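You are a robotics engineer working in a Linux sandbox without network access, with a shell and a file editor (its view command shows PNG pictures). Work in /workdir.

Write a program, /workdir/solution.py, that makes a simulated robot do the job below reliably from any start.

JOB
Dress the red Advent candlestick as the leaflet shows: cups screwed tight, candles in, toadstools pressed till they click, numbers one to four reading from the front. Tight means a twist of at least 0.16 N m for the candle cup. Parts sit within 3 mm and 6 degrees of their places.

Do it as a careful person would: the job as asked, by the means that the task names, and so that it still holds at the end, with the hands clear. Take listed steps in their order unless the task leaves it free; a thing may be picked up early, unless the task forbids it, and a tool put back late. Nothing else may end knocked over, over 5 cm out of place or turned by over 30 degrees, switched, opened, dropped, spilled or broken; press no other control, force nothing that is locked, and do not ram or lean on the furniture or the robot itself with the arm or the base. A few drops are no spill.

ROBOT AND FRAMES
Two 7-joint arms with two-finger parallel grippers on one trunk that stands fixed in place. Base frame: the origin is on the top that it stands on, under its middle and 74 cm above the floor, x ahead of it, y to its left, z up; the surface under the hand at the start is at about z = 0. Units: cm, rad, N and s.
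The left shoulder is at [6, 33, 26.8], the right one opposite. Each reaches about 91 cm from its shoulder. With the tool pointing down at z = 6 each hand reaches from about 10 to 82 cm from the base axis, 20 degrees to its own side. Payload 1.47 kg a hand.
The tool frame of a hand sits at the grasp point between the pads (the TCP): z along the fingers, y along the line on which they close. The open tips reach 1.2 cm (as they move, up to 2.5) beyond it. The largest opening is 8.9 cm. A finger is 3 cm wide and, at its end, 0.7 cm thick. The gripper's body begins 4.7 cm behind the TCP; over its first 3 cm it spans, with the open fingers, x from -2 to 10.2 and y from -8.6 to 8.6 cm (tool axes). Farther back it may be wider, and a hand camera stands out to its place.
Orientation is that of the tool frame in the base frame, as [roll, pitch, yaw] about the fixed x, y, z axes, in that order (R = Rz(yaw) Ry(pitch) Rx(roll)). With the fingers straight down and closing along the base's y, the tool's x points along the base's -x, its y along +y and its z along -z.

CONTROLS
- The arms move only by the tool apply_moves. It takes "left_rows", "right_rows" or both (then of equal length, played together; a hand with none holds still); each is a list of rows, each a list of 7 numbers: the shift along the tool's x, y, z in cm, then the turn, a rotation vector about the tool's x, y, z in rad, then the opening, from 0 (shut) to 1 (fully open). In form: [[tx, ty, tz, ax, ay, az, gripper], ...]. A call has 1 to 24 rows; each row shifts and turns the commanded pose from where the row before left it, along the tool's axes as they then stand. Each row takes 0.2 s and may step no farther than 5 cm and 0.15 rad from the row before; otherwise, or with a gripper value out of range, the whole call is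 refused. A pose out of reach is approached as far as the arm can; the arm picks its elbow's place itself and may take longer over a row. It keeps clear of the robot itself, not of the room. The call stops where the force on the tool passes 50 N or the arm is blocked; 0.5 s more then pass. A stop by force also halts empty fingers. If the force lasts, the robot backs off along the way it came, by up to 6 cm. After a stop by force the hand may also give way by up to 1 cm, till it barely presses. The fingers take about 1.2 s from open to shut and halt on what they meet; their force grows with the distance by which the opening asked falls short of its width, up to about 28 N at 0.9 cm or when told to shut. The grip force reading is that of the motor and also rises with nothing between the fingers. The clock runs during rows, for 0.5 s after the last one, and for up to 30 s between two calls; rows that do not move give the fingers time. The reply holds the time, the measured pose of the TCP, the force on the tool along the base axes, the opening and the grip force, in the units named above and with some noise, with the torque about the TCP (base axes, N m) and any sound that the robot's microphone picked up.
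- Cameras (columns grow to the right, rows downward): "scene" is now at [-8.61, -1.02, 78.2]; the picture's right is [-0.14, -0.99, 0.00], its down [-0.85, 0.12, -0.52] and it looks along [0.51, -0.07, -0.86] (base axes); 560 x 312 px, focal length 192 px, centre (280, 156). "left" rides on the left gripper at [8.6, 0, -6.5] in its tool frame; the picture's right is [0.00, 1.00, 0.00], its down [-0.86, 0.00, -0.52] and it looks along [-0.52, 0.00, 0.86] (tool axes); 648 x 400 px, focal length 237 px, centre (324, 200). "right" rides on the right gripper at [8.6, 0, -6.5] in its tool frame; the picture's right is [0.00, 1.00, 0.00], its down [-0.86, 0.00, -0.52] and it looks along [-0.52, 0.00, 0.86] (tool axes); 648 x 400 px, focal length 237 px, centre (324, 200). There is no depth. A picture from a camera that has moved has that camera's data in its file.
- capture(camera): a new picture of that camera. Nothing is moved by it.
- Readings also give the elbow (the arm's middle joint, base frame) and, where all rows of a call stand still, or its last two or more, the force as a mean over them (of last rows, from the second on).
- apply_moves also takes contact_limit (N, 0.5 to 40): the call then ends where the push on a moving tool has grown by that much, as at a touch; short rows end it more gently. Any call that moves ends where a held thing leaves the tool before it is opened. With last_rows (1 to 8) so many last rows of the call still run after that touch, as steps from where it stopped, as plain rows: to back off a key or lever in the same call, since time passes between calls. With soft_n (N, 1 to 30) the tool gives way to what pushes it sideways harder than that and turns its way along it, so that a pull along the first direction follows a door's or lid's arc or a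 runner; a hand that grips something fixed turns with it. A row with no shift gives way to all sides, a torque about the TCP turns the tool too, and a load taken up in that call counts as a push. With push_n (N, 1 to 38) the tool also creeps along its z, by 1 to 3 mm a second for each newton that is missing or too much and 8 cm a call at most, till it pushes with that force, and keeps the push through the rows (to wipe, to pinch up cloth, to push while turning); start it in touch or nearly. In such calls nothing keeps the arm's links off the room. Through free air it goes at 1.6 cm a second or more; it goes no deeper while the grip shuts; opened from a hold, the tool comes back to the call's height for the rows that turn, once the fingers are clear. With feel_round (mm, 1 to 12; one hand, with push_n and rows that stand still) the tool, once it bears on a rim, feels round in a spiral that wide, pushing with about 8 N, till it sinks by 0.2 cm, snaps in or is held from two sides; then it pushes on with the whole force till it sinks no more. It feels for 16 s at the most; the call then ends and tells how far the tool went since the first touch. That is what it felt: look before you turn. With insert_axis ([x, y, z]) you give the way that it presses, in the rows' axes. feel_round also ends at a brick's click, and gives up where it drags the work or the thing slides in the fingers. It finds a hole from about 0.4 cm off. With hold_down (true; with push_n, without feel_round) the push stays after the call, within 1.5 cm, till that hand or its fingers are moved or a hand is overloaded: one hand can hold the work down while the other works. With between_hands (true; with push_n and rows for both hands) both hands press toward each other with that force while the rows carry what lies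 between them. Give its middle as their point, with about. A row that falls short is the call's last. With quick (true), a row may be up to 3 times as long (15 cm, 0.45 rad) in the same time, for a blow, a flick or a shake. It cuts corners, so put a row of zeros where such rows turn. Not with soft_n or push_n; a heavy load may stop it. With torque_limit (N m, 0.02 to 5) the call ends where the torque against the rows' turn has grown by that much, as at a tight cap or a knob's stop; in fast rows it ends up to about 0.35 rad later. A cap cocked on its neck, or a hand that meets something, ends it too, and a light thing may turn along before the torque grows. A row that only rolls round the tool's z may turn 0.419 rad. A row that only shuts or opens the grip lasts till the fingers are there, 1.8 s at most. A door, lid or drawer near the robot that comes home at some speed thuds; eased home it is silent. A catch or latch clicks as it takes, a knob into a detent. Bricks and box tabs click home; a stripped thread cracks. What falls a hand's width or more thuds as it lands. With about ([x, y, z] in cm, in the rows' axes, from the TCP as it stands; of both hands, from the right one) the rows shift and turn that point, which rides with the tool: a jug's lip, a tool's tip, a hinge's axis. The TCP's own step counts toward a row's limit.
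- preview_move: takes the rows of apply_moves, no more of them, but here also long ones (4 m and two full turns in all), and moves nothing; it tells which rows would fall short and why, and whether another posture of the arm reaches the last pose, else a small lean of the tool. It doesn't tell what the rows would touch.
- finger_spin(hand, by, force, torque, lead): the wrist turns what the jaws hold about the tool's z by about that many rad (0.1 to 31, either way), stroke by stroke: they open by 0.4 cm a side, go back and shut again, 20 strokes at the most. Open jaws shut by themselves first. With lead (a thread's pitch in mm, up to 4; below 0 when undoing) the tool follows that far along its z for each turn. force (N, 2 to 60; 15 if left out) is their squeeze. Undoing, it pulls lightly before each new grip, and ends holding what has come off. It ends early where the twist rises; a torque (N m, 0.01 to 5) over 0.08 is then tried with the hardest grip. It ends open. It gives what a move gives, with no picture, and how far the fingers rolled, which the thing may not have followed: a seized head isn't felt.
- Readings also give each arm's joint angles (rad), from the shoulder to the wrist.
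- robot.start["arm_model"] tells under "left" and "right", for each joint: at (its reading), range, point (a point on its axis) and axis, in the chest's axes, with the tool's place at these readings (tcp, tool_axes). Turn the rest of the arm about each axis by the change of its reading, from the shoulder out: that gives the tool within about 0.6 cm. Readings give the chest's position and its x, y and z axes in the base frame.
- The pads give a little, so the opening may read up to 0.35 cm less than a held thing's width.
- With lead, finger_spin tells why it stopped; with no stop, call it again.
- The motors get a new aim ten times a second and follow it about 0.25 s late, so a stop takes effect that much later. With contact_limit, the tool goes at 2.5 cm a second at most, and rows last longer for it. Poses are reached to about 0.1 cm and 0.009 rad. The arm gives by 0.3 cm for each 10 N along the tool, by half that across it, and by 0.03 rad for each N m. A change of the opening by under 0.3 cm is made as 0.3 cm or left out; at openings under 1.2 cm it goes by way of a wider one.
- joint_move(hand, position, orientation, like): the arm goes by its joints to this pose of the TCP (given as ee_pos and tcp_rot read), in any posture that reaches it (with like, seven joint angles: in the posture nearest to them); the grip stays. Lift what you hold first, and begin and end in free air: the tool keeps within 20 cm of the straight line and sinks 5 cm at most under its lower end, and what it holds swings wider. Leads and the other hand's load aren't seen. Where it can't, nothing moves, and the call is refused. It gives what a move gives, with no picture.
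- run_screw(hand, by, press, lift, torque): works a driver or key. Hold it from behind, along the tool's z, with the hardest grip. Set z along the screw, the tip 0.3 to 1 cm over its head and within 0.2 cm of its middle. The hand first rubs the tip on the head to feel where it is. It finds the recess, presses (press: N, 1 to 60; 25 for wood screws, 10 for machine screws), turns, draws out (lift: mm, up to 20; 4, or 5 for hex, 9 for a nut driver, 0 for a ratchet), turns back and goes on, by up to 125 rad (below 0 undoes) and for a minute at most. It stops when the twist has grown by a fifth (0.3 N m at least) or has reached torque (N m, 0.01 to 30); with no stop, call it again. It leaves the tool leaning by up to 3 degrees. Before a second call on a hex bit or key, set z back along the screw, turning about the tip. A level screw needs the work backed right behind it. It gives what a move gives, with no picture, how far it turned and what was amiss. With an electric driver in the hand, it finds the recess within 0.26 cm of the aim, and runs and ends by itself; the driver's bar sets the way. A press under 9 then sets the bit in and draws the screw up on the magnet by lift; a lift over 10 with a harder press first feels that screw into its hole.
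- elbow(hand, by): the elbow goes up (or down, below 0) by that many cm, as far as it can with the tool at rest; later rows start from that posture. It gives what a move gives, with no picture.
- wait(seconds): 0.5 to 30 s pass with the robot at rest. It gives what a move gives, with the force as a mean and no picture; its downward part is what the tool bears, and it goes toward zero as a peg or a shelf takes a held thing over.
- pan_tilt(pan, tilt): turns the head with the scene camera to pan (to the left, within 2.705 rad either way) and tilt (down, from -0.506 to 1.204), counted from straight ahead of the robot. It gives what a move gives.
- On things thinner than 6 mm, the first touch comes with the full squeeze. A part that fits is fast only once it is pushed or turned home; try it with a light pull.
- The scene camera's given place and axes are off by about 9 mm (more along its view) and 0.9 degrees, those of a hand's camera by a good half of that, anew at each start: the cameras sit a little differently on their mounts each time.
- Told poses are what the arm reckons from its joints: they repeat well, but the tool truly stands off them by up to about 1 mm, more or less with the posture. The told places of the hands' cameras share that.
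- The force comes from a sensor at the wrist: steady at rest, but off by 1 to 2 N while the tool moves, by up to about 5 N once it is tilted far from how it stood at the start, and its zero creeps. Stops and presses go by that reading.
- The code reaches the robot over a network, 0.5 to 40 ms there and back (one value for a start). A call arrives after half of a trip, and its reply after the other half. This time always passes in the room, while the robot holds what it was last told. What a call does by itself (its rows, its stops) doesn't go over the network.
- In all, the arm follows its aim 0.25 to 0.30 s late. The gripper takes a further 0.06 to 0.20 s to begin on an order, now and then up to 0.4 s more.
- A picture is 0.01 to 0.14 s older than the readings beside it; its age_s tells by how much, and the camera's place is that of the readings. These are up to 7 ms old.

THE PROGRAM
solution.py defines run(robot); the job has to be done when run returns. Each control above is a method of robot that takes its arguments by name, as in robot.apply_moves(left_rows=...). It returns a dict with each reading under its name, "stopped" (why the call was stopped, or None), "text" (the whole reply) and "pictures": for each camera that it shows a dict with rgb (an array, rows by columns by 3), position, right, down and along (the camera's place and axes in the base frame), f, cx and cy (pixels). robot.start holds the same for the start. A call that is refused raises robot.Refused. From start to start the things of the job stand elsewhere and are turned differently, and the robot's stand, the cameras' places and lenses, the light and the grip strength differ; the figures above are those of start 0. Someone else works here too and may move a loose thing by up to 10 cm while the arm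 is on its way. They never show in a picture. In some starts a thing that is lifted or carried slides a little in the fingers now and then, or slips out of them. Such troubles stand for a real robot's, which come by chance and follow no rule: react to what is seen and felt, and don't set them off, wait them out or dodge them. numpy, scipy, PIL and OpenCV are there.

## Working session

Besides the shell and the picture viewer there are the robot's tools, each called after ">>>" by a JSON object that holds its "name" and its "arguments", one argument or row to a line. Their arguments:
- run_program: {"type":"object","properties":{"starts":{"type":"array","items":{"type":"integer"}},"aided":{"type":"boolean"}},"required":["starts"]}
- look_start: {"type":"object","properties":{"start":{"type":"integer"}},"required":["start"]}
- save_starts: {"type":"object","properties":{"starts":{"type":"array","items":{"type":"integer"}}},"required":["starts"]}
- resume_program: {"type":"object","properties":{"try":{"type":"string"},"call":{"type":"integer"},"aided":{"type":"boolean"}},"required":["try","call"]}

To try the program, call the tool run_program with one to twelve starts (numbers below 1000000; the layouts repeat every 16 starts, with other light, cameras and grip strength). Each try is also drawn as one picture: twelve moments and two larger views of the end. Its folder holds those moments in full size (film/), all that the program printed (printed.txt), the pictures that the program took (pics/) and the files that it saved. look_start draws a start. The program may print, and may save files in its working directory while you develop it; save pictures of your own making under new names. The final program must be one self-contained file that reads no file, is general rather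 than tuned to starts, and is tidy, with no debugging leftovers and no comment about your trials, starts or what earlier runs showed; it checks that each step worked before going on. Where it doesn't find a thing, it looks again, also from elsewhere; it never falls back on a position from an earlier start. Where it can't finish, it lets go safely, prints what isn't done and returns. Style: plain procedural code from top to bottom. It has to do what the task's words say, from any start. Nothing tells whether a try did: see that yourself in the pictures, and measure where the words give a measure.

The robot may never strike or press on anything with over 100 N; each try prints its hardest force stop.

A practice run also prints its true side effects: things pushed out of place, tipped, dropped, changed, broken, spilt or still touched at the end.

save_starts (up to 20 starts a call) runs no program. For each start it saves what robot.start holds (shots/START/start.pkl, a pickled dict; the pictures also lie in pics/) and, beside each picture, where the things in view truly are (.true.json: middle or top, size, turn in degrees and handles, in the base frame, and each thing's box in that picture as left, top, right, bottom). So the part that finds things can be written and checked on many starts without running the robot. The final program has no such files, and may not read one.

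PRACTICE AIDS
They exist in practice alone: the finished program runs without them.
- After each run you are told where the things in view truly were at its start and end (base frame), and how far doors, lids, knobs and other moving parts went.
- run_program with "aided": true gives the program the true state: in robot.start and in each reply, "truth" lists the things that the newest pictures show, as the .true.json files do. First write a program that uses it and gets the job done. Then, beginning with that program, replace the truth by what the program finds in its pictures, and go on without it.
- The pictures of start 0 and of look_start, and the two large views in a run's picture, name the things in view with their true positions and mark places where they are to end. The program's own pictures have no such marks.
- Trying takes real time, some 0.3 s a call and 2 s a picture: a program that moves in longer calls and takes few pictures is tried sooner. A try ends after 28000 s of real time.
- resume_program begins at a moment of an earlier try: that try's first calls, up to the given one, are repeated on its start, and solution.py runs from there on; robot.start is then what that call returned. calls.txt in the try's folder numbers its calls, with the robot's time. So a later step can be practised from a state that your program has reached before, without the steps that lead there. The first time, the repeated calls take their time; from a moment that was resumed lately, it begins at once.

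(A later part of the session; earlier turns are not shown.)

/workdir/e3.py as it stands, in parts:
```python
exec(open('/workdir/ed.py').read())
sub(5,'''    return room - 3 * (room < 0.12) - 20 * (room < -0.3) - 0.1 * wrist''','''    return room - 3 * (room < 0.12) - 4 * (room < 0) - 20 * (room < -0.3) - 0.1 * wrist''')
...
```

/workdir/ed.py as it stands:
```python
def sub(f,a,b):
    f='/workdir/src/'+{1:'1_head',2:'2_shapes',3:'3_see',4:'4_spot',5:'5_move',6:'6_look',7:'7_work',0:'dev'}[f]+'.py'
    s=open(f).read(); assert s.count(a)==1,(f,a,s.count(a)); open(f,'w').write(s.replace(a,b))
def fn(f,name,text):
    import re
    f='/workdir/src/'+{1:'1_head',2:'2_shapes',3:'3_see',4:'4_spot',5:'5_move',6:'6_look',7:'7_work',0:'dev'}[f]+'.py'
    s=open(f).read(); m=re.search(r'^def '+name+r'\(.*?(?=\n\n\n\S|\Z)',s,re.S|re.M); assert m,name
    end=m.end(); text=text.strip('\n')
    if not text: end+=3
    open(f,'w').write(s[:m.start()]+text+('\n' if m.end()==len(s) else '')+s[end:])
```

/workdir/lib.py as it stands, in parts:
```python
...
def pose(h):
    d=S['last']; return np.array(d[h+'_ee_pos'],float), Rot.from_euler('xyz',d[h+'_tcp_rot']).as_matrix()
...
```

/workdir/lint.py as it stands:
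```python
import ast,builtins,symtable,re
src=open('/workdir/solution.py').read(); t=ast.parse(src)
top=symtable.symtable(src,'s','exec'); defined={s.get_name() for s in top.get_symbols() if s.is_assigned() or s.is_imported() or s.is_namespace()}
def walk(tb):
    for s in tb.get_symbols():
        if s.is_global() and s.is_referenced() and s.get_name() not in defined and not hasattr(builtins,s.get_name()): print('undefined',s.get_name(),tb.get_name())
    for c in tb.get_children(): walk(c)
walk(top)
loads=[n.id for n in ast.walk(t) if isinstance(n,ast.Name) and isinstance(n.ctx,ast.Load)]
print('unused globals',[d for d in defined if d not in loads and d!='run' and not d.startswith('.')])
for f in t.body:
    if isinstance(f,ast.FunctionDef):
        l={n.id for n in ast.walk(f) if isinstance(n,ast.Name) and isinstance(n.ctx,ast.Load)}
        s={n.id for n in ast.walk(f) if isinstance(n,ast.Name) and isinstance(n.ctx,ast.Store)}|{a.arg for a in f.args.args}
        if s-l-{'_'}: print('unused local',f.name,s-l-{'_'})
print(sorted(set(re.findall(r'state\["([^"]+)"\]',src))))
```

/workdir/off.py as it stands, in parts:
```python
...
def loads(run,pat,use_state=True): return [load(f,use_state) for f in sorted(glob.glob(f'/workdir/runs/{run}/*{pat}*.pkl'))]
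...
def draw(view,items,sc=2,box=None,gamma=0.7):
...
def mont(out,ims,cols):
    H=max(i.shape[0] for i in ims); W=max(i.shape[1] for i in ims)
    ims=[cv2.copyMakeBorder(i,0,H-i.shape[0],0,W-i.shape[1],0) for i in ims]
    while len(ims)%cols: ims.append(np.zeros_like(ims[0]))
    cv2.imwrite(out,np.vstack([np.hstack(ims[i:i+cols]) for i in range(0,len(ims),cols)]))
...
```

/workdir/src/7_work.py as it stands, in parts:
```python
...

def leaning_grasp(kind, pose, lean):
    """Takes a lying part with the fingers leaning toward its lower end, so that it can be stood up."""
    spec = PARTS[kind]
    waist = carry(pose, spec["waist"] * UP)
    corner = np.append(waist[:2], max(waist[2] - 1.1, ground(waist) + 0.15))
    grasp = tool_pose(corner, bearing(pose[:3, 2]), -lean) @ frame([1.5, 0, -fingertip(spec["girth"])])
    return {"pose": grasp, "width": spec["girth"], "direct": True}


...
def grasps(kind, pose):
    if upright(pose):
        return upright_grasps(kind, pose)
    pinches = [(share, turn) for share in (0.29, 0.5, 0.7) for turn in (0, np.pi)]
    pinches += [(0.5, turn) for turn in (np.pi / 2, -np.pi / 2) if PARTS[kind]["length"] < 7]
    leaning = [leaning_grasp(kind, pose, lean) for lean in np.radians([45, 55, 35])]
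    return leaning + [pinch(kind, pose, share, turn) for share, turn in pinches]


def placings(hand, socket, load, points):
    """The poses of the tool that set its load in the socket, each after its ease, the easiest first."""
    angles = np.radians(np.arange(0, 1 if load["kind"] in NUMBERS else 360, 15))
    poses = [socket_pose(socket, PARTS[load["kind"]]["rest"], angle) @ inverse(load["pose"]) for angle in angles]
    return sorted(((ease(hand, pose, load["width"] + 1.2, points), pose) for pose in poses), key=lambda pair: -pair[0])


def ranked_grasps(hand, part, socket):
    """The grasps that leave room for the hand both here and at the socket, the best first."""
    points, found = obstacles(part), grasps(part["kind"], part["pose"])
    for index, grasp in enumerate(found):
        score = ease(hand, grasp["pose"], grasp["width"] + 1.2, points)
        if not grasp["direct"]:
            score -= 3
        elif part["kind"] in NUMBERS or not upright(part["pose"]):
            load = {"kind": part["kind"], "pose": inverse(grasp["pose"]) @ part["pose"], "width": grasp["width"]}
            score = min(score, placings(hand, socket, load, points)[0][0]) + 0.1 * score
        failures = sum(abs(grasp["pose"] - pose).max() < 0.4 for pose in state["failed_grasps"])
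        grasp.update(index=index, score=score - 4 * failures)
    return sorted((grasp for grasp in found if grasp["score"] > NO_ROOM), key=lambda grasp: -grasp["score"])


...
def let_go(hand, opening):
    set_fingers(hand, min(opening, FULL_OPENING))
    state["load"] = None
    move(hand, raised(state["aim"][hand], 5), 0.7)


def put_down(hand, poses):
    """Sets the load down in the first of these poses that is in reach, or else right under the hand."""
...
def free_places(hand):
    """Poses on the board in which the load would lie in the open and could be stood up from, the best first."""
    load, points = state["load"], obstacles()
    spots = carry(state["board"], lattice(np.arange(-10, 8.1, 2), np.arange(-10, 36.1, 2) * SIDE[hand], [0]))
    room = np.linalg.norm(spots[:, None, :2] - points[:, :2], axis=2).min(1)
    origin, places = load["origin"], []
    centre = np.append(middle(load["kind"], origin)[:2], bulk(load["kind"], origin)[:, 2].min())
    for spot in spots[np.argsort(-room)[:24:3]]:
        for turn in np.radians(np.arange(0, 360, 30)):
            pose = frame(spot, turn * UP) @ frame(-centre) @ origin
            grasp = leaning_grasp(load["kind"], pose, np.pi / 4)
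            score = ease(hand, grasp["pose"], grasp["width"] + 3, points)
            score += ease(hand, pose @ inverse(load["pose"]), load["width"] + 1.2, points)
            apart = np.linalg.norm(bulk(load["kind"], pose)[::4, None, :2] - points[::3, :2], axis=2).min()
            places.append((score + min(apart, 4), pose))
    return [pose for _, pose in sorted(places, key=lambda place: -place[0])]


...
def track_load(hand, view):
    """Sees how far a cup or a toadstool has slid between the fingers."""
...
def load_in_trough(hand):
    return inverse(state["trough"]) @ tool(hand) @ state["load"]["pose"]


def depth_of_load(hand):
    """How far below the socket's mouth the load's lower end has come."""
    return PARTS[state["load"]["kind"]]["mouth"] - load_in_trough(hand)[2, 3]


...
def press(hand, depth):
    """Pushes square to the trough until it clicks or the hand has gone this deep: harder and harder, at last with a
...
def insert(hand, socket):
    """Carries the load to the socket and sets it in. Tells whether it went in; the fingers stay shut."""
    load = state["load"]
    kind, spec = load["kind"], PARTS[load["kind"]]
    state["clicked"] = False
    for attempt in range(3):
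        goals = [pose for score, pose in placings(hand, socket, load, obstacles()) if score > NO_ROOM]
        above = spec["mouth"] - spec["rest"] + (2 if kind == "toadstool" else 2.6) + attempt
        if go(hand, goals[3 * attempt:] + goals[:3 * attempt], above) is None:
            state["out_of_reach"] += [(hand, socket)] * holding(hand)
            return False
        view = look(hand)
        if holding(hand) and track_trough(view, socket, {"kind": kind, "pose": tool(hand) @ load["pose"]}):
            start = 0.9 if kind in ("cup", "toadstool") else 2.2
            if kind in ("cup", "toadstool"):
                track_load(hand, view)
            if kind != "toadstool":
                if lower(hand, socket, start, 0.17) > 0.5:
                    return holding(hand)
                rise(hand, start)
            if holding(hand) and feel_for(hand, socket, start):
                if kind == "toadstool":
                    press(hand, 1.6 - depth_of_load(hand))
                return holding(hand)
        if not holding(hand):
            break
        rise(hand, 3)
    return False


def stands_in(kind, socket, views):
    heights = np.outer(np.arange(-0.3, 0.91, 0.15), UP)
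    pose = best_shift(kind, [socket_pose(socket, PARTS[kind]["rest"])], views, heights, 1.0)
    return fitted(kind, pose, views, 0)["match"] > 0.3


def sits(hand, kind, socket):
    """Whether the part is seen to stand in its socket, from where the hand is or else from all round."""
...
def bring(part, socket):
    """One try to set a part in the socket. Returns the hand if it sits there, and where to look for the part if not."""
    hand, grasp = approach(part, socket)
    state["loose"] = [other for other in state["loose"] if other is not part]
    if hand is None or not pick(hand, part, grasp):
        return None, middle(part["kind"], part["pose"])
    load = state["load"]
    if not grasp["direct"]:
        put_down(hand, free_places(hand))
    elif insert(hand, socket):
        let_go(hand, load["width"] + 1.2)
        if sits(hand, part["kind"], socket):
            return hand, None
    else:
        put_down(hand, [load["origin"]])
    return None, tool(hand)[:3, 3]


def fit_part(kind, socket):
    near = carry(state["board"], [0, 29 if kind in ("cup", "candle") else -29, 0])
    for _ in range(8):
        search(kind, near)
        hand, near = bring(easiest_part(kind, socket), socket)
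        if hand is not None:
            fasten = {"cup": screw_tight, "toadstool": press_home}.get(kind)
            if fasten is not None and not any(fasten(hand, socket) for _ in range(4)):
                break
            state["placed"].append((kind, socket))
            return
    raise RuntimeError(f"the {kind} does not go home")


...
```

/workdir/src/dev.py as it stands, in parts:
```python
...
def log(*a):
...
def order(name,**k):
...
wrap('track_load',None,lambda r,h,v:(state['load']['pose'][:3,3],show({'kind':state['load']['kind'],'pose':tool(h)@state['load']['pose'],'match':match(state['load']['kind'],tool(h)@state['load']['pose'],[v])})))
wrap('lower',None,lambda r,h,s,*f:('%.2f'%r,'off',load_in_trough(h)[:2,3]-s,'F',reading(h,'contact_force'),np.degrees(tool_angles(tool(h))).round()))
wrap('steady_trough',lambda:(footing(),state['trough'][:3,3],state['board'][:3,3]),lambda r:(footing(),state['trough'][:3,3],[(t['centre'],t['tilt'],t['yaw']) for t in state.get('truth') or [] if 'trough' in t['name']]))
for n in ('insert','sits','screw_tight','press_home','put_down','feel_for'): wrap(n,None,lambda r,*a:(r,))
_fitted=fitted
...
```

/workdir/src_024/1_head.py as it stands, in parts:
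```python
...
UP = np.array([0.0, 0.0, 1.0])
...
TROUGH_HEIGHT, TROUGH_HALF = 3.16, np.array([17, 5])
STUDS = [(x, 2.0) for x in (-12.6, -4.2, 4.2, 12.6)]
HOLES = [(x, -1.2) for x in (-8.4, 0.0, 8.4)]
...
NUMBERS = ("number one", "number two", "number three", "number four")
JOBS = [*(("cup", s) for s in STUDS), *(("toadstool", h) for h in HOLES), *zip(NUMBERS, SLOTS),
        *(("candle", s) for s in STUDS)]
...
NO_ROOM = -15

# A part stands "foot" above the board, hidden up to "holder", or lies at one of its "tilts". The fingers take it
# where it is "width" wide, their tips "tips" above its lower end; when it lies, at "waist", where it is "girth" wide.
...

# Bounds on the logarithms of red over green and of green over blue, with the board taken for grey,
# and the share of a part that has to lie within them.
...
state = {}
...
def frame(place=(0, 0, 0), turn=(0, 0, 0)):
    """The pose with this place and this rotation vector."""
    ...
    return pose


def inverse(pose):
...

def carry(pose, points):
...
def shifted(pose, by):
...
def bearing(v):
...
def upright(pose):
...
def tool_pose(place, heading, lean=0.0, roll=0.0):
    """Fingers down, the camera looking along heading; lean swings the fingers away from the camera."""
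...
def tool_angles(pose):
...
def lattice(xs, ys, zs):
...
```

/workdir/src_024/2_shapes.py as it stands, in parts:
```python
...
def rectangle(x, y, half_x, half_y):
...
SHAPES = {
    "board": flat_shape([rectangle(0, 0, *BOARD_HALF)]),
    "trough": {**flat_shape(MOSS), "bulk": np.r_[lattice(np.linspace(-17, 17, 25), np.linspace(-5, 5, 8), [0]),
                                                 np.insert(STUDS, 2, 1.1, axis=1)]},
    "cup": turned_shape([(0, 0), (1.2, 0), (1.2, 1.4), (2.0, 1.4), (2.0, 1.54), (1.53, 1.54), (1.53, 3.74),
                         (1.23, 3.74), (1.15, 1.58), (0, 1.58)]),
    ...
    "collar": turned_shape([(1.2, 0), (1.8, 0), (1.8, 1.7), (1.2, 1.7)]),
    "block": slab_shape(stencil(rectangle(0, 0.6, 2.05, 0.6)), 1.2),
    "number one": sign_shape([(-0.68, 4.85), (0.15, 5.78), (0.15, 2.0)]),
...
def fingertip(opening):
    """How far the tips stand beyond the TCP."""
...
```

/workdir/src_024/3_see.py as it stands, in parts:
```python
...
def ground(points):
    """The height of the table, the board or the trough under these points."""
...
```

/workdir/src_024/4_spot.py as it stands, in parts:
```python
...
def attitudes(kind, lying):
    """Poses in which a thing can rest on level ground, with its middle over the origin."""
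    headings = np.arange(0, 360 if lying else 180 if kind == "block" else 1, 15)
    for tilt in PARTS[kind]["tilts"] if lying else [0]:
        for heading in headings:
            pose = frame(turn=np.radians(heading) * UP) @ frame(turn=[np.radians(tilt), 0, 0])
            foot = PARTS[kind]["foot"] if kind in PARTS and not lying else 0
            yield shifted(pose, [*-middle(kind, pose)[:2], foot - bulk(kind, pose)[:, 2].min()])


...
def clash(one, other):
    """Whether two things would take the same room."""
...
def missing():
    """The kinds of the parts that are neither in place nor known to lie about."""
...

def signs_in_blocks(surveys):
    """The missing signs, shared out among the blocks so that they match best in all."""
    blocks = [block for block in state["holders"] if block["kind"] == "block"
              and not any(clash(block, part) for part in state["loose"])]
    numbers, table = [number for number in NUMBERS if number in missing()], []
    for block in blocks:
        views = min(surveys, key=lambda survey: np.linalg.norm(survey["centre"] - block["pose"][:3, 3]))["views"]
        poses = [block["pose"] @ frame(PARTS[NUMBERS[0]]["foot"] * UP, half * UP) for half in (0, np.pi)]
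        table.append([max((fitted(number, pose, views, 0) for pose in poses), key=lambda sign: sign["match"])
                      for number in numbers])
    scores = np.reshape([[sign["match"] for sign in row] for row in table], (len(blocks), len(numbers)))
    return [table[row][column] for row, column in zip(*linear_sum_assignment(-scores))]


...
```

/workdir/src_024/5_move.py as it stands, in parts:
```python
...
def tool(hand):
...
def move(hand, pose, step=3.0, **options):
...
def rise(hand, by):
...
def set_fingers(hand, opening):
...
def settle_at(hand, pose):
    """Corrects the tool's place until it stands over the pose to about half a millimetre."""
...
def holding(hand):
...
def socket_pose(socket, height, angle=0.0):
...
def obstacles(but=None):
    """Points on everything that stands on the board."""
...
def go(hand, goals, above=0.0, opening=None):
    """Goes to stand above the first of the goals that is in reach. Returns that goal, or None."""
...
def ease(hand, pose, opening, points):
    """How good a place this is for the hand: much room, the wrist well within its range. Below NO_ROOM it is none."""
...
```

```bash
cd /workdir && sed -n '/===== number three/,$p' runs/027_start37/log.txt | cut -c1-215 | head -34; echo; sed -n '/===== number two/,$p' runs/027_start97/log.txt | cut -c1-200 | head -24; echo; grep track_trough runs/027_start21/log.txt | cut -c1-100 | head -14
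```

```text
[1019 #461] fit_part ===== number three (4.2, -3.0)
[1019 #462]       preview r right hand would fall short: row 15 (row 15: joint 2, 4 at its end (1 is at the shoulder); short by 0.7 cm and 0.0 rad; another posture of the arm reaches the last pose)
[1019 #463]       preview r right hand would fall short: row 10 (row 10: joint 2, 4 at its end (1 is at the shoulder); short by 0.7 cm and 0.0 rad; another posture of the arm reaches the last pose)
[1024 #467]       preview r right hand would fall short: row 18 (row 18: joint 2, 4 at its end (1 is at the shoulder); short by 0.9 cm and 0.0 rad; another posture of the arm reaches the last pose)
[1024 #468]       preview r right hand would fall short: row 10 (row 10: joint 2, 4 at its end (1 is at the shoulder); short by 0.9 cm and 0.0 rad; another posture of the arm reaches the last pose)
[1028 #470]    approach -> left (1, True, 0.7, 0.6) [ 21.48 -29.85   1.21]
[1029 #472]      fitted pick shot 51 number three m=0.81 [ 21.44 -29.86   1.25] tilt=0.4 T:three sign d=[ 0.03  0.07 -0.1 ] tilt=0 yaw=-93.0 moved [-0.04 -0.02  0.05] 
[1029 #472]      fitted pick shot 51 number three m=0.49 [ 21.45 -29.86   1.19] tilt=0.3 T:three sign d=[ 0.03  0.06 -0.04] tilt=0 yaw=-93.0 moved [-0.03 -0.01 -0.01] 
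[1041 #479]    pick -> True left op 0.61 angles [88. -0. -0.] [0.02 0.   4.93]
[1044 #481]        apply_ l {} [ 22.59 -17.17  18.07] F [ 0.2  0.2 -0.5] [144.5  -0.3   1. ] op 0.0 q7 0.527 heard: thud / stopped in row 13 (left hand): the held thing left the tool
[1044 #481]    insert -> False
[1047 #483]    put_down -> None
[1070 #502]    find_parts -> missing [] our0.38 dle0.76 dle0.73 dle0.72 dle0.68 reeL0.44
[1080 #504]    approach -> right (7, False, -2.0, 2.42) [ 19.53 -21.08   1.23]
[1081 #506]      fitted pick shot 56 number three m=0.51 [ 19.62 -21.19   1.3 ] tilt=89.4 T:three sign d=[ 0.03  0.11 -0.13] tilt=90 yaw=-151.0 moved [ 0.1  -0.11  0.07] 
[1081 #506]      fitted pick shot 56 number three m=0.45 [ 19.55 -21.09   1.21] tilt=90.4 T:three sign d=[0.1  0.   0.01] tilt=90 yaw=-151.0 moved [ 0.02 -0.01 -0.01] 
[1094 #513]    pick -> True right op 2.27 angles [119.   0.  -0.] [4.29 0.08 2.42]
[1094 #514]       preview r right hand would fall short: row 11, 12, 13 (row 11: joint 1 at its end (1 is at the shoulder); short by 0.6 cm and 0.035 rad; another posture of the arm reaches the last pose)
[1103 #517]        apply_ r {'contact_limit': 3} [40.04 -5.62  3.65] F [-0.8  0.   1.3] [-151.6    0.6    0.1] op 2.27 q7 0.939 stopped in row 18 (right hand): CONTACT
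[1106 #519]    put_down -> None
[1123 #535]    find_parts -> missing [] our0.38 dle0.76 dle0.73 dle0.72 dle0.68 reeL0.52
[1135 #537]    approach -> right (3, False, -1.81, 3.01) [43.57 -3.25  1.23]
[1136 #539]      fitted pick shot 61 number three m=0.61 [43.73 -3.21  1.34] tilt=89.6 T:three sign d=[-0.06 -0.05 -0.16] tilt=90 yaw=-57.0 moved [0.16 0.04 0.1 ] 
[1136 #539]      fitted pick shot 61 number three m=0.53 [43.6  -3.27  1.26] tilt=90.4 T:three sign d=[ 0.07  0.02 -0.04] tilt=90 yaw=-57.0 moved [ 0.03 -0.02  0.03] 
[1152 #551]    pick -> True right op 3.01 angles [-147.   -0.    0.] [ 1.77 -0.02  2.25]
[1157 #554]        apply_ r {'contact_limit': 3} [42.22 -4.32  3.52] F [-0.7  0.   1. ] [-147.2   -0.2    0.1] op 3.01 q7 0.878 stopped in row 17 (right hand): CONTACT
[1161 #556]    put_down -> None
[1178 #572]    find_parts -> missing [] our0.38 dle0.76 dle0.73 dle0.72 dle0.68 reeL0.51
[1188 #574]    approach -> right (3, False, -1.81, 3.02) [43.68 -3.37  1.2 ]
[1189 #576]      fitted pick shot 66 number three m=0.60 [43.79 -3.32  1.32] tilt=89.9 T:three sign d=[-0.03 -0.03 -0.13] tilt=90 yaw=-57.0 moved [0.12 0.05 0.13] 
[1189 #576]      fitted pick shot 66 number three m=0.51 [43.7  -3.38  1.17] tilt=89.4 T:three sign d=[ 0.06  0.03 -0.01] tilt=90 yaw=-57.0 moved [ 0.02 -0.02 -0.03] 
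[1204 #586]    pick -> True right op 3.01 angles [-147.   -0.    0.] [ 1.77 -0.04  2.41]
[1209 #589]        apply_ r {'contact_limit': 3} [42.18 -4.35  3.64] F [-0.4  0.   0.8] [-147.4   -0.     0.2] op 3.01 q7 0.899 stopped in row 18 (right hand): CONTACT
[1212 #591]    put_down -> None

[966 #432] fit_part ===== number two (-4.2, -3.0)
[974 #435]    approach -> right (1, True, 0.77, 0.6) [ 24.44 -21.21   1.22]
[975 #437]      fitted pick shot 47 number two m=0.71 [ 24.45 -21.52   1.21] tilt=0.4 T:r two sign d=[-0.07  0.3  -0.06] tilt=0 yaw=-90.0 moved [ 0.02 -0.31 -0.01] 
[975 #437]      fitted pick shot 47 number two m=0.49 [ 24.45 -21.22   1.24] tilt=0.4 T:r two sign d=[-0.06  0.01 -0.09] tilt=0 yaw=-90.0 moved [ 0.01 -0.01  0.02] 
[990 #447]    pick -> True right op 0.6 angles [91. -0. -0.] [0.   0.   4.87]
[992 #449]        apply_ r {} [ 28.04 -14.01  16.71] F [ 0.  -0.2  0.2] [144.5   0.1  -0.4] op 0.0 q7 1.651 heard: thud / stopped in row 12 (right hand): the held thing left the tool
[992 #449]    insert -> False
[996 #451]    put_down -> None
[1011 #467]    find_parts -> missing ['number two'] ree0.40 our0.37 dle0.77 dle0.72 dle0.66 dle0.62
[1034 #483]    find_parts -> missing ['number two'] ree0.40 our0.37 dle0.77 dle0.72 dle0.66 dle0.62
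[1064 #502]    find_parts -> missing ['number two'] ree0.40 our0.37 dle0.77 dle0.72 dle0.66 dle0.62
[1096 #521]    find_parts -> missing ['number two'] ree0.40 our0.37 dle0.77 dle0.72 dle0.66 dle0.62
[1128 #540]    find_parts -> missing ['number two'] ree0.40 our0.37 dle0.77 dle0.72 dle0.66 dle0.62
[1151 #556]    find_parts -> missing ['number two'] ree0.40 our0.37 dle0.77 dle0.72 dle0.66 dle0.62
[1182 #575]    find_parts -> missing ['number two'] ree0.40 our0.37 dle0.77 dle0.72 dle0.66 dle0.62
[1205 #591]    find_parts -> missing ['number two'] ree0.40 our0.37 dle0.77 dle0.72 dle0.66 dle0.62
[1229 #607]    find_parts -> missing ['number two'] ree0.40 our0.37 dle0.77 dle0.72 dle0.66 dle0.62
[1262 #626]    find_parts -> missing ['number two'] ree0.40 our0.37 dle0.77 dle0.72 dle0.66 dle0.62
[1293 #645]    find_parts -> missing ['number two'] ree0.40 our0.37 dle0.77 dle0.72 dle0.66 dle0.62
[1325 #664]    find_parts -> missing ['number two'] ree0.40 our0.37 dle0.77 dle0.72 dle0.66 dle0.62
[1350 #680]    find_parts -> missing ['number two'] ree0.40 our0.37 dle0.77 dle0.72 dle0.66 dle0.62
[1380 #699]    find_parts -> missing ['number two'] ree0.40 our0.37 dle0.77 dle0.72 dle0.66 dle0.62
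[1394 #702] END []

[128 #87]    track_trough -> True shot 18 [22.01  4.61  4.16] [76.19 -0.17 -0.28]
[150 #104]    track_trough -> True shot 20 [17.12 -7.13  4.13] [76.17 -0.21 -0.2 ]
[159 #111]    track_trough -> True shot 21 [17.12 -7.13  4.14] [76.13 -0.15  0.15]
[298 #141]    track_trough -> True shot 23 [19.09  1.06  4.13] [76.11 -0.13 -0.06]
[307 #147]    track_trough -> True shot 24 [18.92  1.07  4.01] [76.2   0.7  -3.31]
[455 #179]    track_trough -> True shot 26 [20.88  9.24  4.09] [76.05  0.7  -3.58]
[466 #188]    track_trough -> True shot 27 [20.88  9.29  4.1 ] [76.13  0.66 -3.55]
[603 #218]    track_trough -> True shot 29 [22.82 17.44  4.24] [76.14  0.64 -3.69]
[613 #226]    track_trough -> True shot 30 [22.79 17.46  4.22] [76.26  0.58 -3.82]
[758 #263]    track_trough -> True shot 32 [20.86 -3.65  4.12] [76.46  0.87 -4.03]
[783 #286]    track_trough -> True shot 33 [20.83 -3.67  4.09] [76.47  0.96 -3.97]
[806 #303]    track_trough -> True shot 35 [22.81  4.48  4.21] [76.48  1.04 -4.02]
[831 #325]    track_trough -> True shot 36 [22.82  4.49  4.21] [76.48  0.96 -3.76]
[857 #343]    track_trough -> True shot 38 [24.78 12.65  4.32] [76.51  0.95 -3.68]
```

```bash
cd /workdir && cat off.py; ls runs/027_start97/*.pkl | sed -n '50,62p'; ls runs/027_start37/*.pkl | sed -n '42,60p'
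```

```text
import glob,pickle,time,sys,os
for f in sorted(glob.glob('/workdir/src/[1-9]_*.py')): exec(open(f).read())
np.set_printoptions(precision=2,suppress=True,linewidth=200)
def load(f,use_state=False):
    d=pickle.load(open(f,'rb'))
    if use_state: state.update(d['state'])
    v=view_of(d['pic'],d['hand'])
    if d['hand']!='scene': v=without(v,carry(d['tool'],box_corners(hand_boxes(d['opening'])[4:])))
    v.update(truth=d['truth'],tool=d['tool'],opening=d['opening'],file=f); return v
def loads(run,pat,use_state=True): return [load(f,use_state) for f in sorted(glob.glob(f'/workdir/runs/{run}/*{pat}*.pkl'))]
def reset(): state['mount']={k:np.eye(4) for k in ('left','right','scene')}
def kind_of(t): return {'candle cup':'cup','advent candle':'candle','wooden toadstool':'toadstool'}.get(t['name'],t['name'].replace(' sign',''))
def true_pose(t): return frame(t['centre'],[0,0,np.radians(t['yaw'])])@frame([0,0,-t['size'][2]/2])
def draw(view,items,sc=2,box=None,gamma=0.7):
    im=(255*(view['rgb']/255)**gamma).astype(np.uint8)[...,::-1].copy(); im[view['open']<.5]//=2; im[view['open']<.5]+=np.uint8([60,0,0])
    im=cv2.resize(im,None,fx=sc,fy=sc,interpolation=cv2.INTER_CUBIC)
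    for it in items:
        p,_=outline(it[0],it[1],view)
        for q in project(view,p): cv2.circle(im,tuple(np.int32(np.round(((q+.5)*sc-.5)))),0 if sc<4 else 1,(255,255,0),-1)
    if box is not None:
        c=project(view,box[0]); im=cv2.getRectSubPix(im,(box[1]*sc,box[1]*sc),tuple(map(float,c*sc)))
    return np.ascontiguousarray(im[::-1,::-1]) if view['camera']!='scene' else im
def mont(out,ims,cols):
    H=max(i.shape[0] for i in ims); W=max(i.shape[1] for i in ims)
    ims=[cv2.copyMakeBorder(i,0,H-i.shape[0],0,W-i.shape[1],0) for i in ims]
    while len(ims)%cols: ims.append(np.zeros_like(ims[0]))
    cv2.imwrite(out,np.vstack([np.hstack(ims[i:i+cols]) for i in range(0,len(ims),cols)]))
reset()
runs/027_start97/050_survey_right.pkl
runs/027_start97/051_survey_right.pkl
runs/027_start97/052_survey_right.pkl
runs/027_start97/053_survey_right.pkl
runs/027_start97/054_survey_right.pkl
runs/027_start97/055_survey_right.pkl
runs/027_start97/056_survey_left.pkl
runs/027_start97/057_survey_left.pkl
runs/027_start97/058_survey_left.pkl
runs/027_start97/059_survey_left.pkl
runs/027_start97/060_survey_right.pkl
runs/027_start97/061_survey_right.pkl
runs/027_start97/062_survey_right.pkl
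runs/027_start37/042_pick_right.pkl
runs/027_start37/043_insert_right.pkl
runs/027_start37/044_sits_right.pkl
runs/027_start37/045_pick_right.pkl
runs/027_start37/046_insert_right.pkl
runs/027_start37/047_sits_right.pkl
runs/027_start37/048_pick_right.pkl
runs/027_start37/049_insert_right.pkl
runs/027_start37/050_sits_right.pkl
runs/027_start37/051_pick_left.pkl
runs/027_start37/052_survey_right.pkl
runs/027_start37/053_survey_right.pkl
runs/027_start37/054_survey_right.pkl
runs/027_start37/055_survey_right.pkl
runs/027_start37/056_pick_right.pkl
runs/027_start37/057_survey_right.pkl
runs/027_start37/058_survey_right.pkl
runs/027_start37/059_survey_right.pkl
runs/027_start37/060_survey_right.pkl
```

```bash
cd /workdir && for f in runs/0*/log.txt; do awk -v f=${f#runs/} '/=====/{k=$5" "$6} /left the tool/{print f, k, $1, $5,$6,$7,$8}' $f; done | sed 's/\/log.txt//' | cut -c1-90 | tail -40; ls -d runs/0*/log.txt | wc -l; python - <<'E'
exec(open('/workdir/off.py').read())
vs=loads('027_start97','survey_right')
vs=[v for v in vs if 47<int(v['file'].split('/')[-1][:3])<52]
t=[t for v in vs for t in v['truth'] if 'two' in t['name']]; print(t[0])
mont('/workdir/v/a.png',[draw(v,[],3,(np.array([28.8,-21,2.3]),110)) for v in vs],4)
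E
```

```text
009_start14  [56] in row 7 (left
011_start20 cup (-4.2, [394 {} [31.74 8.6 13.13]
014_start47 toadstool (8.4, [1247 {} [11.04 3.12 8.32]
027_start37 number three [1044 {} [ 22.59 -17.17
027_start97 number two [992 {} [ 28.04 -14.01
70
{'name': 'number two sign', 'centre': [28.8, -21.0, 2.3], 'size': [3.0, 0.6, 6.1], 'yaw': 101.0, 'tilt': 95, 'foot_top_z': [0.5, 4.1]}
```

View /workdir/v/a.png

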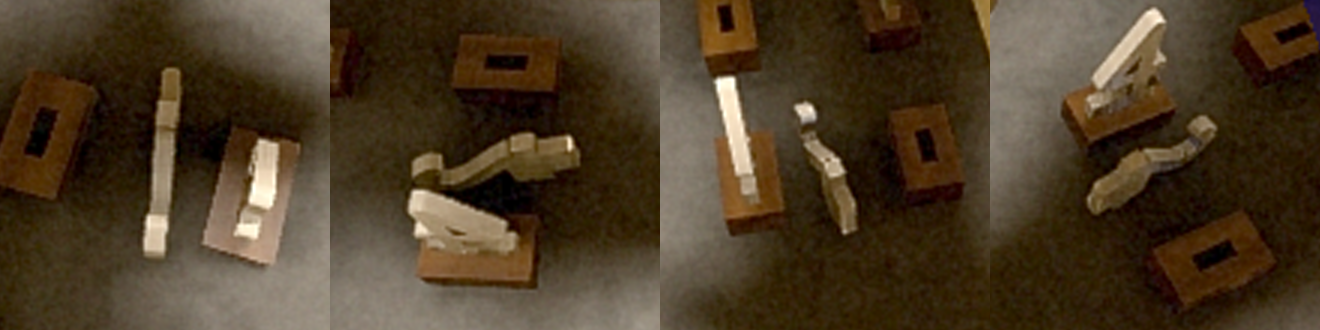

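```bash
cd /workdir && python - <<'E'
exec(open('/workdir/off.py').read())
for k in NUMBERS:
    P=SHAPES[k]['edges']; c=np.argwhere(SHAPES[k]['section']).mean(0)[::-1]; c=(c-[120,20])/40; c=np.array([c[0],0,c[1]])
    A=np.arange(-180,180); h=np.array([-(carry(frame(turn=[0,np.radians(a),0]),P-c)[:,2].min()) for a in A])
    print(k,c,[(int(a),round(float(x),2)) for i,(a,x) in enumerate(zip(A,h)) if x<=np.take(h,range(i-6,i+7),mode='wrap').min()])
E
grep -n "screw_tight -> False" -B7 runs/027_start53/log.txt | cut -c1-330 | head -18
```

```text
number one [0.01 0.   2.47] [(-99, 1.4), (0, 2.47), (105, 1.29)]
number two [0.06 0.   2.65] [(-96, 1.49), (0, 2.65), (94, 1.38)]
number three [0.1  0.   2.64] [(-94, 1.55), (0, 2.64), (97, 1.3)]
number four [0.07 0.   2.66] [(-94, 1.52), (0, 2.66), (90, 1.46)]
34-[325 #147]    insert -> True
35-[329 #151]    track_trough -> True shot 24 [18.74  1.2   3.88] [76.62  1.11 -2.9 ]
36-[329 #151]      fitted stands_in shot 24 cup m=0.57 [18.72  1.13  4.32] tilt=3.3 T:candle cup d=[ 0.09 -0.02  0.02] tilt=4 yaw=74.0 moved [-0.01 -0.07  0.05] [-4.27  1.99  0.44]
37-[329 #151]    sits -> True
38-[342 #161]        apply_ l {'push_n': 3} [18.49  1.19  8.58] F [-1.7  1.5  3.3] [-178.4   -3.2    0. ] op 3.04 q7 0.871 
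39-[368 #162]        finger l {'by': 31, 'force': 20, 'torque': 0.06, 'lead': 1.0} [18.44  1.16  8.5 ] F [-0.5 -0.2  0. ] [119.9  -1.5  -3. ] op 4.65 q7 -0.023 fingers rolled: 2.129 / strokes: 4 / stopped: the twist at the wrist rose to the torque asked for
40-[375 #163]        finger l {'by': 0.7, 'force': 20, 'torque': 0.24, 'lead': 1.0} [18.43  1.17  8.48] F [-0.4 -0.2  0.1] [79.8  0.7 -3.3] op 4.55 q7 -0.634 fingers rolled: 0.698 / strokes: 1
41:[378 #165]    screw_tight -> False
--
55-[528 #202]    insert -> True
56-[533 #206]    track_trough -> True shot 27 [20.75  9.39  4.03] [76.37  1.14 -3.48]
57-[533 #206]      fitted stands_in shot 27 cup m=0.67 [20.75  9.31  4.49] tilt=3.9 T:candle cup d=[ 0.08 -0.01 -0.05] tilt=4 yaw=-165.0 moved [ 0.03 -0.07  0.08] [4.14 1.95 0.46]
58-[533 #206]    sits -> True
59-[542 #213]        apply_ l {'push_n': 3} [20.41  9.37  8.72] F [-1.   0.7  3.5] [-179.    -3.7   -0. ] op 2.99 q7 1.471 
60-[555 #214]        finger l {'by': 31, 'force': 20, 'torque': 0.06, 'lead': 1.0} [20.4   9.37  8.7 ] F [-0.1 -0.2  0.4] [158.5  -3.5  -1.5] op 4.55 q7 1.1 fingers rolled: 0.401 / strokes: 2 / stopped: the twist at the wrist rose to the torque asked for
61-[562 #215]        finger l {'by': 0.7, 'force': 20, 'torque': 0.24, 'lead': 1.0} [20.41  9.39  8.69] F [-0.2 -0.4  0.6] [118.4  -1.6  -3.4] op 4.55 q7 0.319 fingers rolled: 0.698 / strokes: 1
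62:[565 #217]    screw_tight -> False
63-[574 #224]        apply_ l {'push_n': 3} [20.45  9.36  8.71] F [-0.8  1.1  3.4] [-178.6   -3.6   -0.2] op 3.04 q7 1.269 
```

```bash
cd /workdir && cp -r src src_027 && python - <<'E'
exec(open('/workdir/ed.py').read())
s=open('src/1_head.py').read()
a=s.index('# A part stands "foot"'); b=s.index('# Bounds on the logarithms')
s=s[:a]+'''# A part stands "foot" above the board, hidden up to "holder", or lies at one of its "tilts" about x and y. The fingers
# take it where it is "width" wide, their tips "tips" above its lower end; when it lies, at "waist", "girth" wide.
# Above the trough's top, its lower end meets the socket at "mouth", is let go at "rest" and ends at "home".
SIGN = dict(length=6.1, foot=0.2, holder=1.45, width=0.6, tips=2.4, waist=1.65, girth=3.0,
            mouth=0.0, rest=-1.2, home=-1.2)
PARTS = {
    "cup": dict(length=3.74, foot=0.0, holder=0.0, width=3.05, tips=1.85, waist=1.47, girth=4.0,
                mouth=1.1, rest=0.38, home=0.0, tilts=((102, 0), (60, 0))),
    "toadstool": dict(length=5.05, foot=0.2, holder=1.38, width=2.95, tips=1.8, waist=3.6, girth=2.95,
                      mouth=0.0, rest=-1.2, home=-1.2, tilts=((92, 0), (73, 0))),
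    "candle": dict(length=11.93, foot=0.0, holder=1.7, width=2.2, tips=7.6, waist=7.0, girth=2.2,
                   mouth=3.74, rest=1.58, home=1.58, tilts=((90, 0),)),
    **{number: dict(SIGN, tilts=((90, 0), (-90, 0), (0, -left), (0, right)))
       for number, left, right in zip(NUMBERS, (99, 96, 94, 94), (105, 94, 97, 90))},
}

'''+s[b:]
s=s.replace('STUDS = [','BLOCK_HEIGHT = 1.2\nSTUDS = [',1)
open('src/1_head.py','w').write(s)
sub(2,'rectangle(0, 0.6, 2.05, 0.6)), 1.2)','rectangle(0, BLOCK_HEIGHT / 2, 2.05, BLOCK_HEIGHT / 2)), 1.2)')
sub(4,'''if lying else [0]:''','''if lying else [(0, 0)]:''')
sub(4,'''frame(turn=[np.radians(tilt), 0, 0])''','''frame(turn=np.radians([*tilt, 0]))''')
sub(4,'''def signs_in_blocks(surveys):
    """The missing signs, shared out among the blocks so that they match best in all."""
    blocks = [block for block in state["holders"] if block["kind"] == "block"
              and not any(clash(block, part) for part in state["loose"])]
    numbers, table = [number for number in NUMBERS if number in missing()], []
''','''def empty_blocks():
    return [block for block in state["holders"]
            if block["kind"] == "block" and not any(clash(block, part) for part in state["loose"])]


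def signs_in_blocks(surveys):
    """The missing signs, shared out among the blocks so that they match best in all."""
    blocks, numbers, table = empty_blocks(), [number for number in NUMBERS if number in missing()], []
''')
fn(7,'leaning_grasp','''
def leaning_grasps(kind, pose):
    """Take a lying part with the fingers leaning toward its lower end, so that it can be stood up.
    A sign is taken by the ends of its bar, or by its faces if it lies on its edge."""
    height, girth, leans = PARTS[kind]["waist"], PARTS[kind]["girth"], (45, 55, 35)
    if kind in NUMBERS and abs(pose[2, 1]) < 0.5:
        height, girth = 4.4, PARTS[kind]["width"]
    elif kind in NUMBERS:
        leans = (60, 55, 65)
    waist = carry(pose, height * UP)
    corner = np.append(waist[:2], max(waist[2] - 1.1, ground(waist) + 0.15))
    poses = [tool_pose(corner, bearing(pose[:3, 2]), -lean) for lean in np.radians(leans)]
    return [{"pose": each @ frame([1.5, 0, -fingertip(girth)]), "width": girth, "direct": True} for each in poses]
''')
sub(7,'''    leaning = [leaning_grasp(kind, pose, lean) for lean in np.radians([45, 55, 35])]
    return leaning + [''','''    return leaning_grasps(kind, pose) + [''')
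sub(7,'''leaning_grasp(load["kind"], pose, np.pi / 4)''','''leaning_grasps(load["kind"], pose)[0]''')
fn(7,'placings','''
def fallen_sign(load):
    return load["kind"] in NUMBERS and not upright(load["origin"])


def placings(hand, socket, load, points):
    """The poses of the tool that set its load in the socket, each after its ease, the easiest first.
    The grip on a fallen sign leaves no room for that, so it goes into an empty block instead."""
    if fallen_sign(load):
        places = [block["pose"] @ frame(BLOCK_HEIGHT * UP, half * UP) for block in empty_blocks() for half in (0, np.pi)]
    else:
        angles = np.radians(np.arange(0, 1 if load["kind"] in NUMBERS else 360, 15))
        places = [socket_pose(socket, PARTS[load["kind"]]["rest"], angle) for angle in angles]
    poses = [place @ inverse(load["pose"]) for place in places]
    return sorted(((ease(hand, pose, load["width"] + 1.2, points), pose) for pose in poses), key=lambda pair: -pair[0])
''')
sub(7,'''            load = {"kind": part["kind"], "pose": inverse(grasp["pose"]) @ part["pose"], "width": grasp["width"]}
            score = min(score, placings(hand, socket, load, points)[0][0]) + 0.1 * score
''','''            held = inverse(grasp["pose"]) @ part["pose"]
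            load = dict(kind=part["kind"], pose=held, width=grasp["width"], origin=part["pose"])
            there = max((each for each, _ in placings(hand, socket, load, points)), default=2 * NO_ROOM)
            score = min(score, there) + 0.1 * score
''')
fn(7,'load_in_trough','')
fn(7,'depth_of_load','''
def depth_of_load(hand, seat):
    """How far below the mouth of the socket at this seat the load's lower end has come."""
    return PARTS[state["load"]["kind"]]["mouth"] - (inverse(seat) @ tool(hand) @ state["load"]["pose"])[2, 3]
''')
fn(7,'lower','''
def lower(hand, seat, start, step):
    """Lowers the load over the seat, from start above the mouth, until it bears. Returns its depth."""
    load, spec = state["load"], PARTS[state["load"]["kind"]]
    angle = 0 if load["kind"] in NUMBERS else bearing((inverse(seat) @ tool(hand) @ load["pose"])[:3, 0])
    top, bottom = (seat @ frame(height * UP, angle * UP) @ inverse(load["pose"])
                   for height in (spec["mouth"] + start, spec["rest"] - 0.5))
    settle_at(hand, top)
    if holding(hand):
        move(hand, bottom, step, contact_limit=3)
    return depth_of_load(hand, seat)
''')
fn(7,'feel_for','''
def feel_for(hand, seat, start):
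    """Touches down beside the socket to gauge the load's length, then round the socket until the load sinks in."""
    load = state["load"]
    load["pose"] = load["pose"] @ frame(lower(hand, seat @ frame([0, -0.85, 0]), start, 0.1) * UP)
    heading = tool_angles(inverse(seat) @ tool(hand))[0]
    offsets = sorted(lattice(range(-3, 4), range(-2, 3), [0]), key=lambda offset: np.hypot(offset[0], 2.1 * offset[1]))
    for offset in carry(frame(turn=heading * UP), 0.12 * np.array(offsets[:21])):
        if not holding(hand):
            break
        rise(hand, 0.4)
        if lower(hand, seat @ frame(offset), 0.4, 0.1) > 0.08:
            onward = shifted(state["aim"][hand], -2.6 * seat[:3, 2])
            move(hand, onward, 0.12, contact_limit=9 if load["kind"] == "toadstool" else 4)
            if depth_of_load(hand, seat) > 0.35:
                return True
    return False


def set_in(hand, seat, start):
    """Lowers the load straight into its socket, or else feels for that. Tells whether it went in."""
    if state["load"]["kind"] != "toadstool":
        if lower(hand, seat, start, 0.17) > 0.5:
            return holding(hand)
        rise(hand, start)
    return holding(hand) and feel_for(hand, seat, start) and holding(hand)
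''')
sub(7,'''            start = 0.9 if kind in ("cup", "toadstool") else 2.2
            if kind in ("cup", "toadstool"):
                track_load(hand, view)
            if kind != "toadstool":
                if lower(hand, socket, start, 0.17) > 0.5:
                    return holding(hand)
                rise(hand, start)
            if holding(hand) and feel_for(hand, socket, start):
                if kind == "toadstool":
                    press(hand, 1.6 - depth_of_load(hand))
                return holding(hand)
''','''            seat, in_sight = socket_pose(socket, 0), kind in ("cup", "toadstool")
            if in_sight:
                track_load(hand, view)
            if set_in(hand, seat, 0.9 if in_sight else 2.2):
                if kind == "toadstool":
                    press(hand, 1.6 - depth_of_load(hand, seat))
                return holding(hand)
''')
sub(7,'''def stands_in(kind''','''def stand_in_block(hand, socket):
    """Sets a fallen sign upright in an empty block. Tells whether it went in; the fingers stay shut."""
    load = state["load"]
    goal = go(hand, [pose for score, pose in placings(hand, socket, load, obstacles()) if score > NO_ROOM], 3)
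    if goal is None:
        state["out_of_reach"] += [(hand, socket)] * holding(hand)
    return goal is not None and set_in(hand, goal @ load["pose"], 1.5)


def stands_in(kind''')
sub(7,'''    elif insert(hand, socket):
        let_go(hand, load["width"] + 1.2)
        if sits(hand, part["kind"], socket):
''','''    elif (stand_in_block if fallen_sign(load) else insert)(hand, socket):
        let_go(hand, load["width"] + 1.2)
        if not fallen_sign(load) and sits(hand, part["kind"], socket):
''')
sub(7,'for _ in range(8):\n        search','for _ in range(12):\n        search')
sub(0,"""('%.2f'%r,'off',load_in_trough(h)[:2,3]-s,""","""('%.2f'%r,'off',(inverse(s)@tool(h)@state['load']['pose'])[:2,3],""")
sub(0,"for n in ('insert',","for n in ('stand_in_block','insert',")
E
cat > src/x_drop.py <<'E'

def drop_test(kinds):
    global JOBS, follow, screw_tight, inspect, steady_trough, fit_part
    ALL=list(JOBS); _follow=follow; dropped=set(); _fit=fit_part
    def fit_part(kind,socket):
        if not kind.startswith(kinds): return
        state['job']=(kind,socket)
        try: _fit(kind,socket)
        except RuntimeError as e:
            log('FAILED',e); print('FAILED',kind,e)
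            if state['load']: put_down(state['load']['hand'],[state['load']['origin']])
            state['loose']=[p for p in state['loose'] if p['kind']!=kind or upright(p['pose'])]
            JOBS.remove((kind,socket)); JOBS.insert(0,('x',0)); state['placed'].append(('x',0))
    _pp=placed_parts
    globals()['placed_parts']=lambda:[{"kind": kind, "pose": socket_pose(socket, PARTS[kind]["home"])} for kind, socket in state["placed"] if kind!='x']
    def follow(hand,poses,opening=None,**o):
        st=[f.name for f in traceback.extract_stack()]
        if st[-3:-1]==['insert','go'] and state['job'] not in dropped and holding(hand) and (state['job'][0] in DROP or state['job'][0][:6] in DROP):
            dropped.add(state['job']); rng=np.random.default_rng(int(abs(poses[-1][0,3])*1e5)%99991)
            k=int(rng.uniform(0.15,0.75)*len(poses))+1
            _follow(hand,poses[:k-1] or poses[:1]); r=_follow(hand,poses[k-1:k+2],state['load']['width']+1.6)
            set_fingers(hand,0); order('wait',seconds=2); log('DROPPED at',tool(hand)[:3,3]); return {'stopped':'x'}
        return _follow(hand,poses,opening,**o)
    screw_tight=lambda h,s: True
    inspect=lambda: state['placed'].extend([('x',0)]*(len(JOBS)-len(state['placed'])))
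    steady_trough=lambda: None
E
printf 'DROP=("number",)\ndrop_test(("number",))\n' > src/x_a.py; ./mk.sh; python lint.py;  awk 'length>120{print FILENAME":"FNR": "length}' src/[1-7]_*.py; ./mk.sh src/dev.py src/x_drop.py src/x_a.py
```

```text
1395 solution.py
unused globals []
['aim', 'board', 'clicked', 'failed_grasps', 'holders', 'load', 'loose', 'mount', 'opening', 'out_of_reach', 'parked', 'placed', 'reading', 'refuted', 'robot', 'trough']
src/7_work.py:52: 121
1488 solution.py
```

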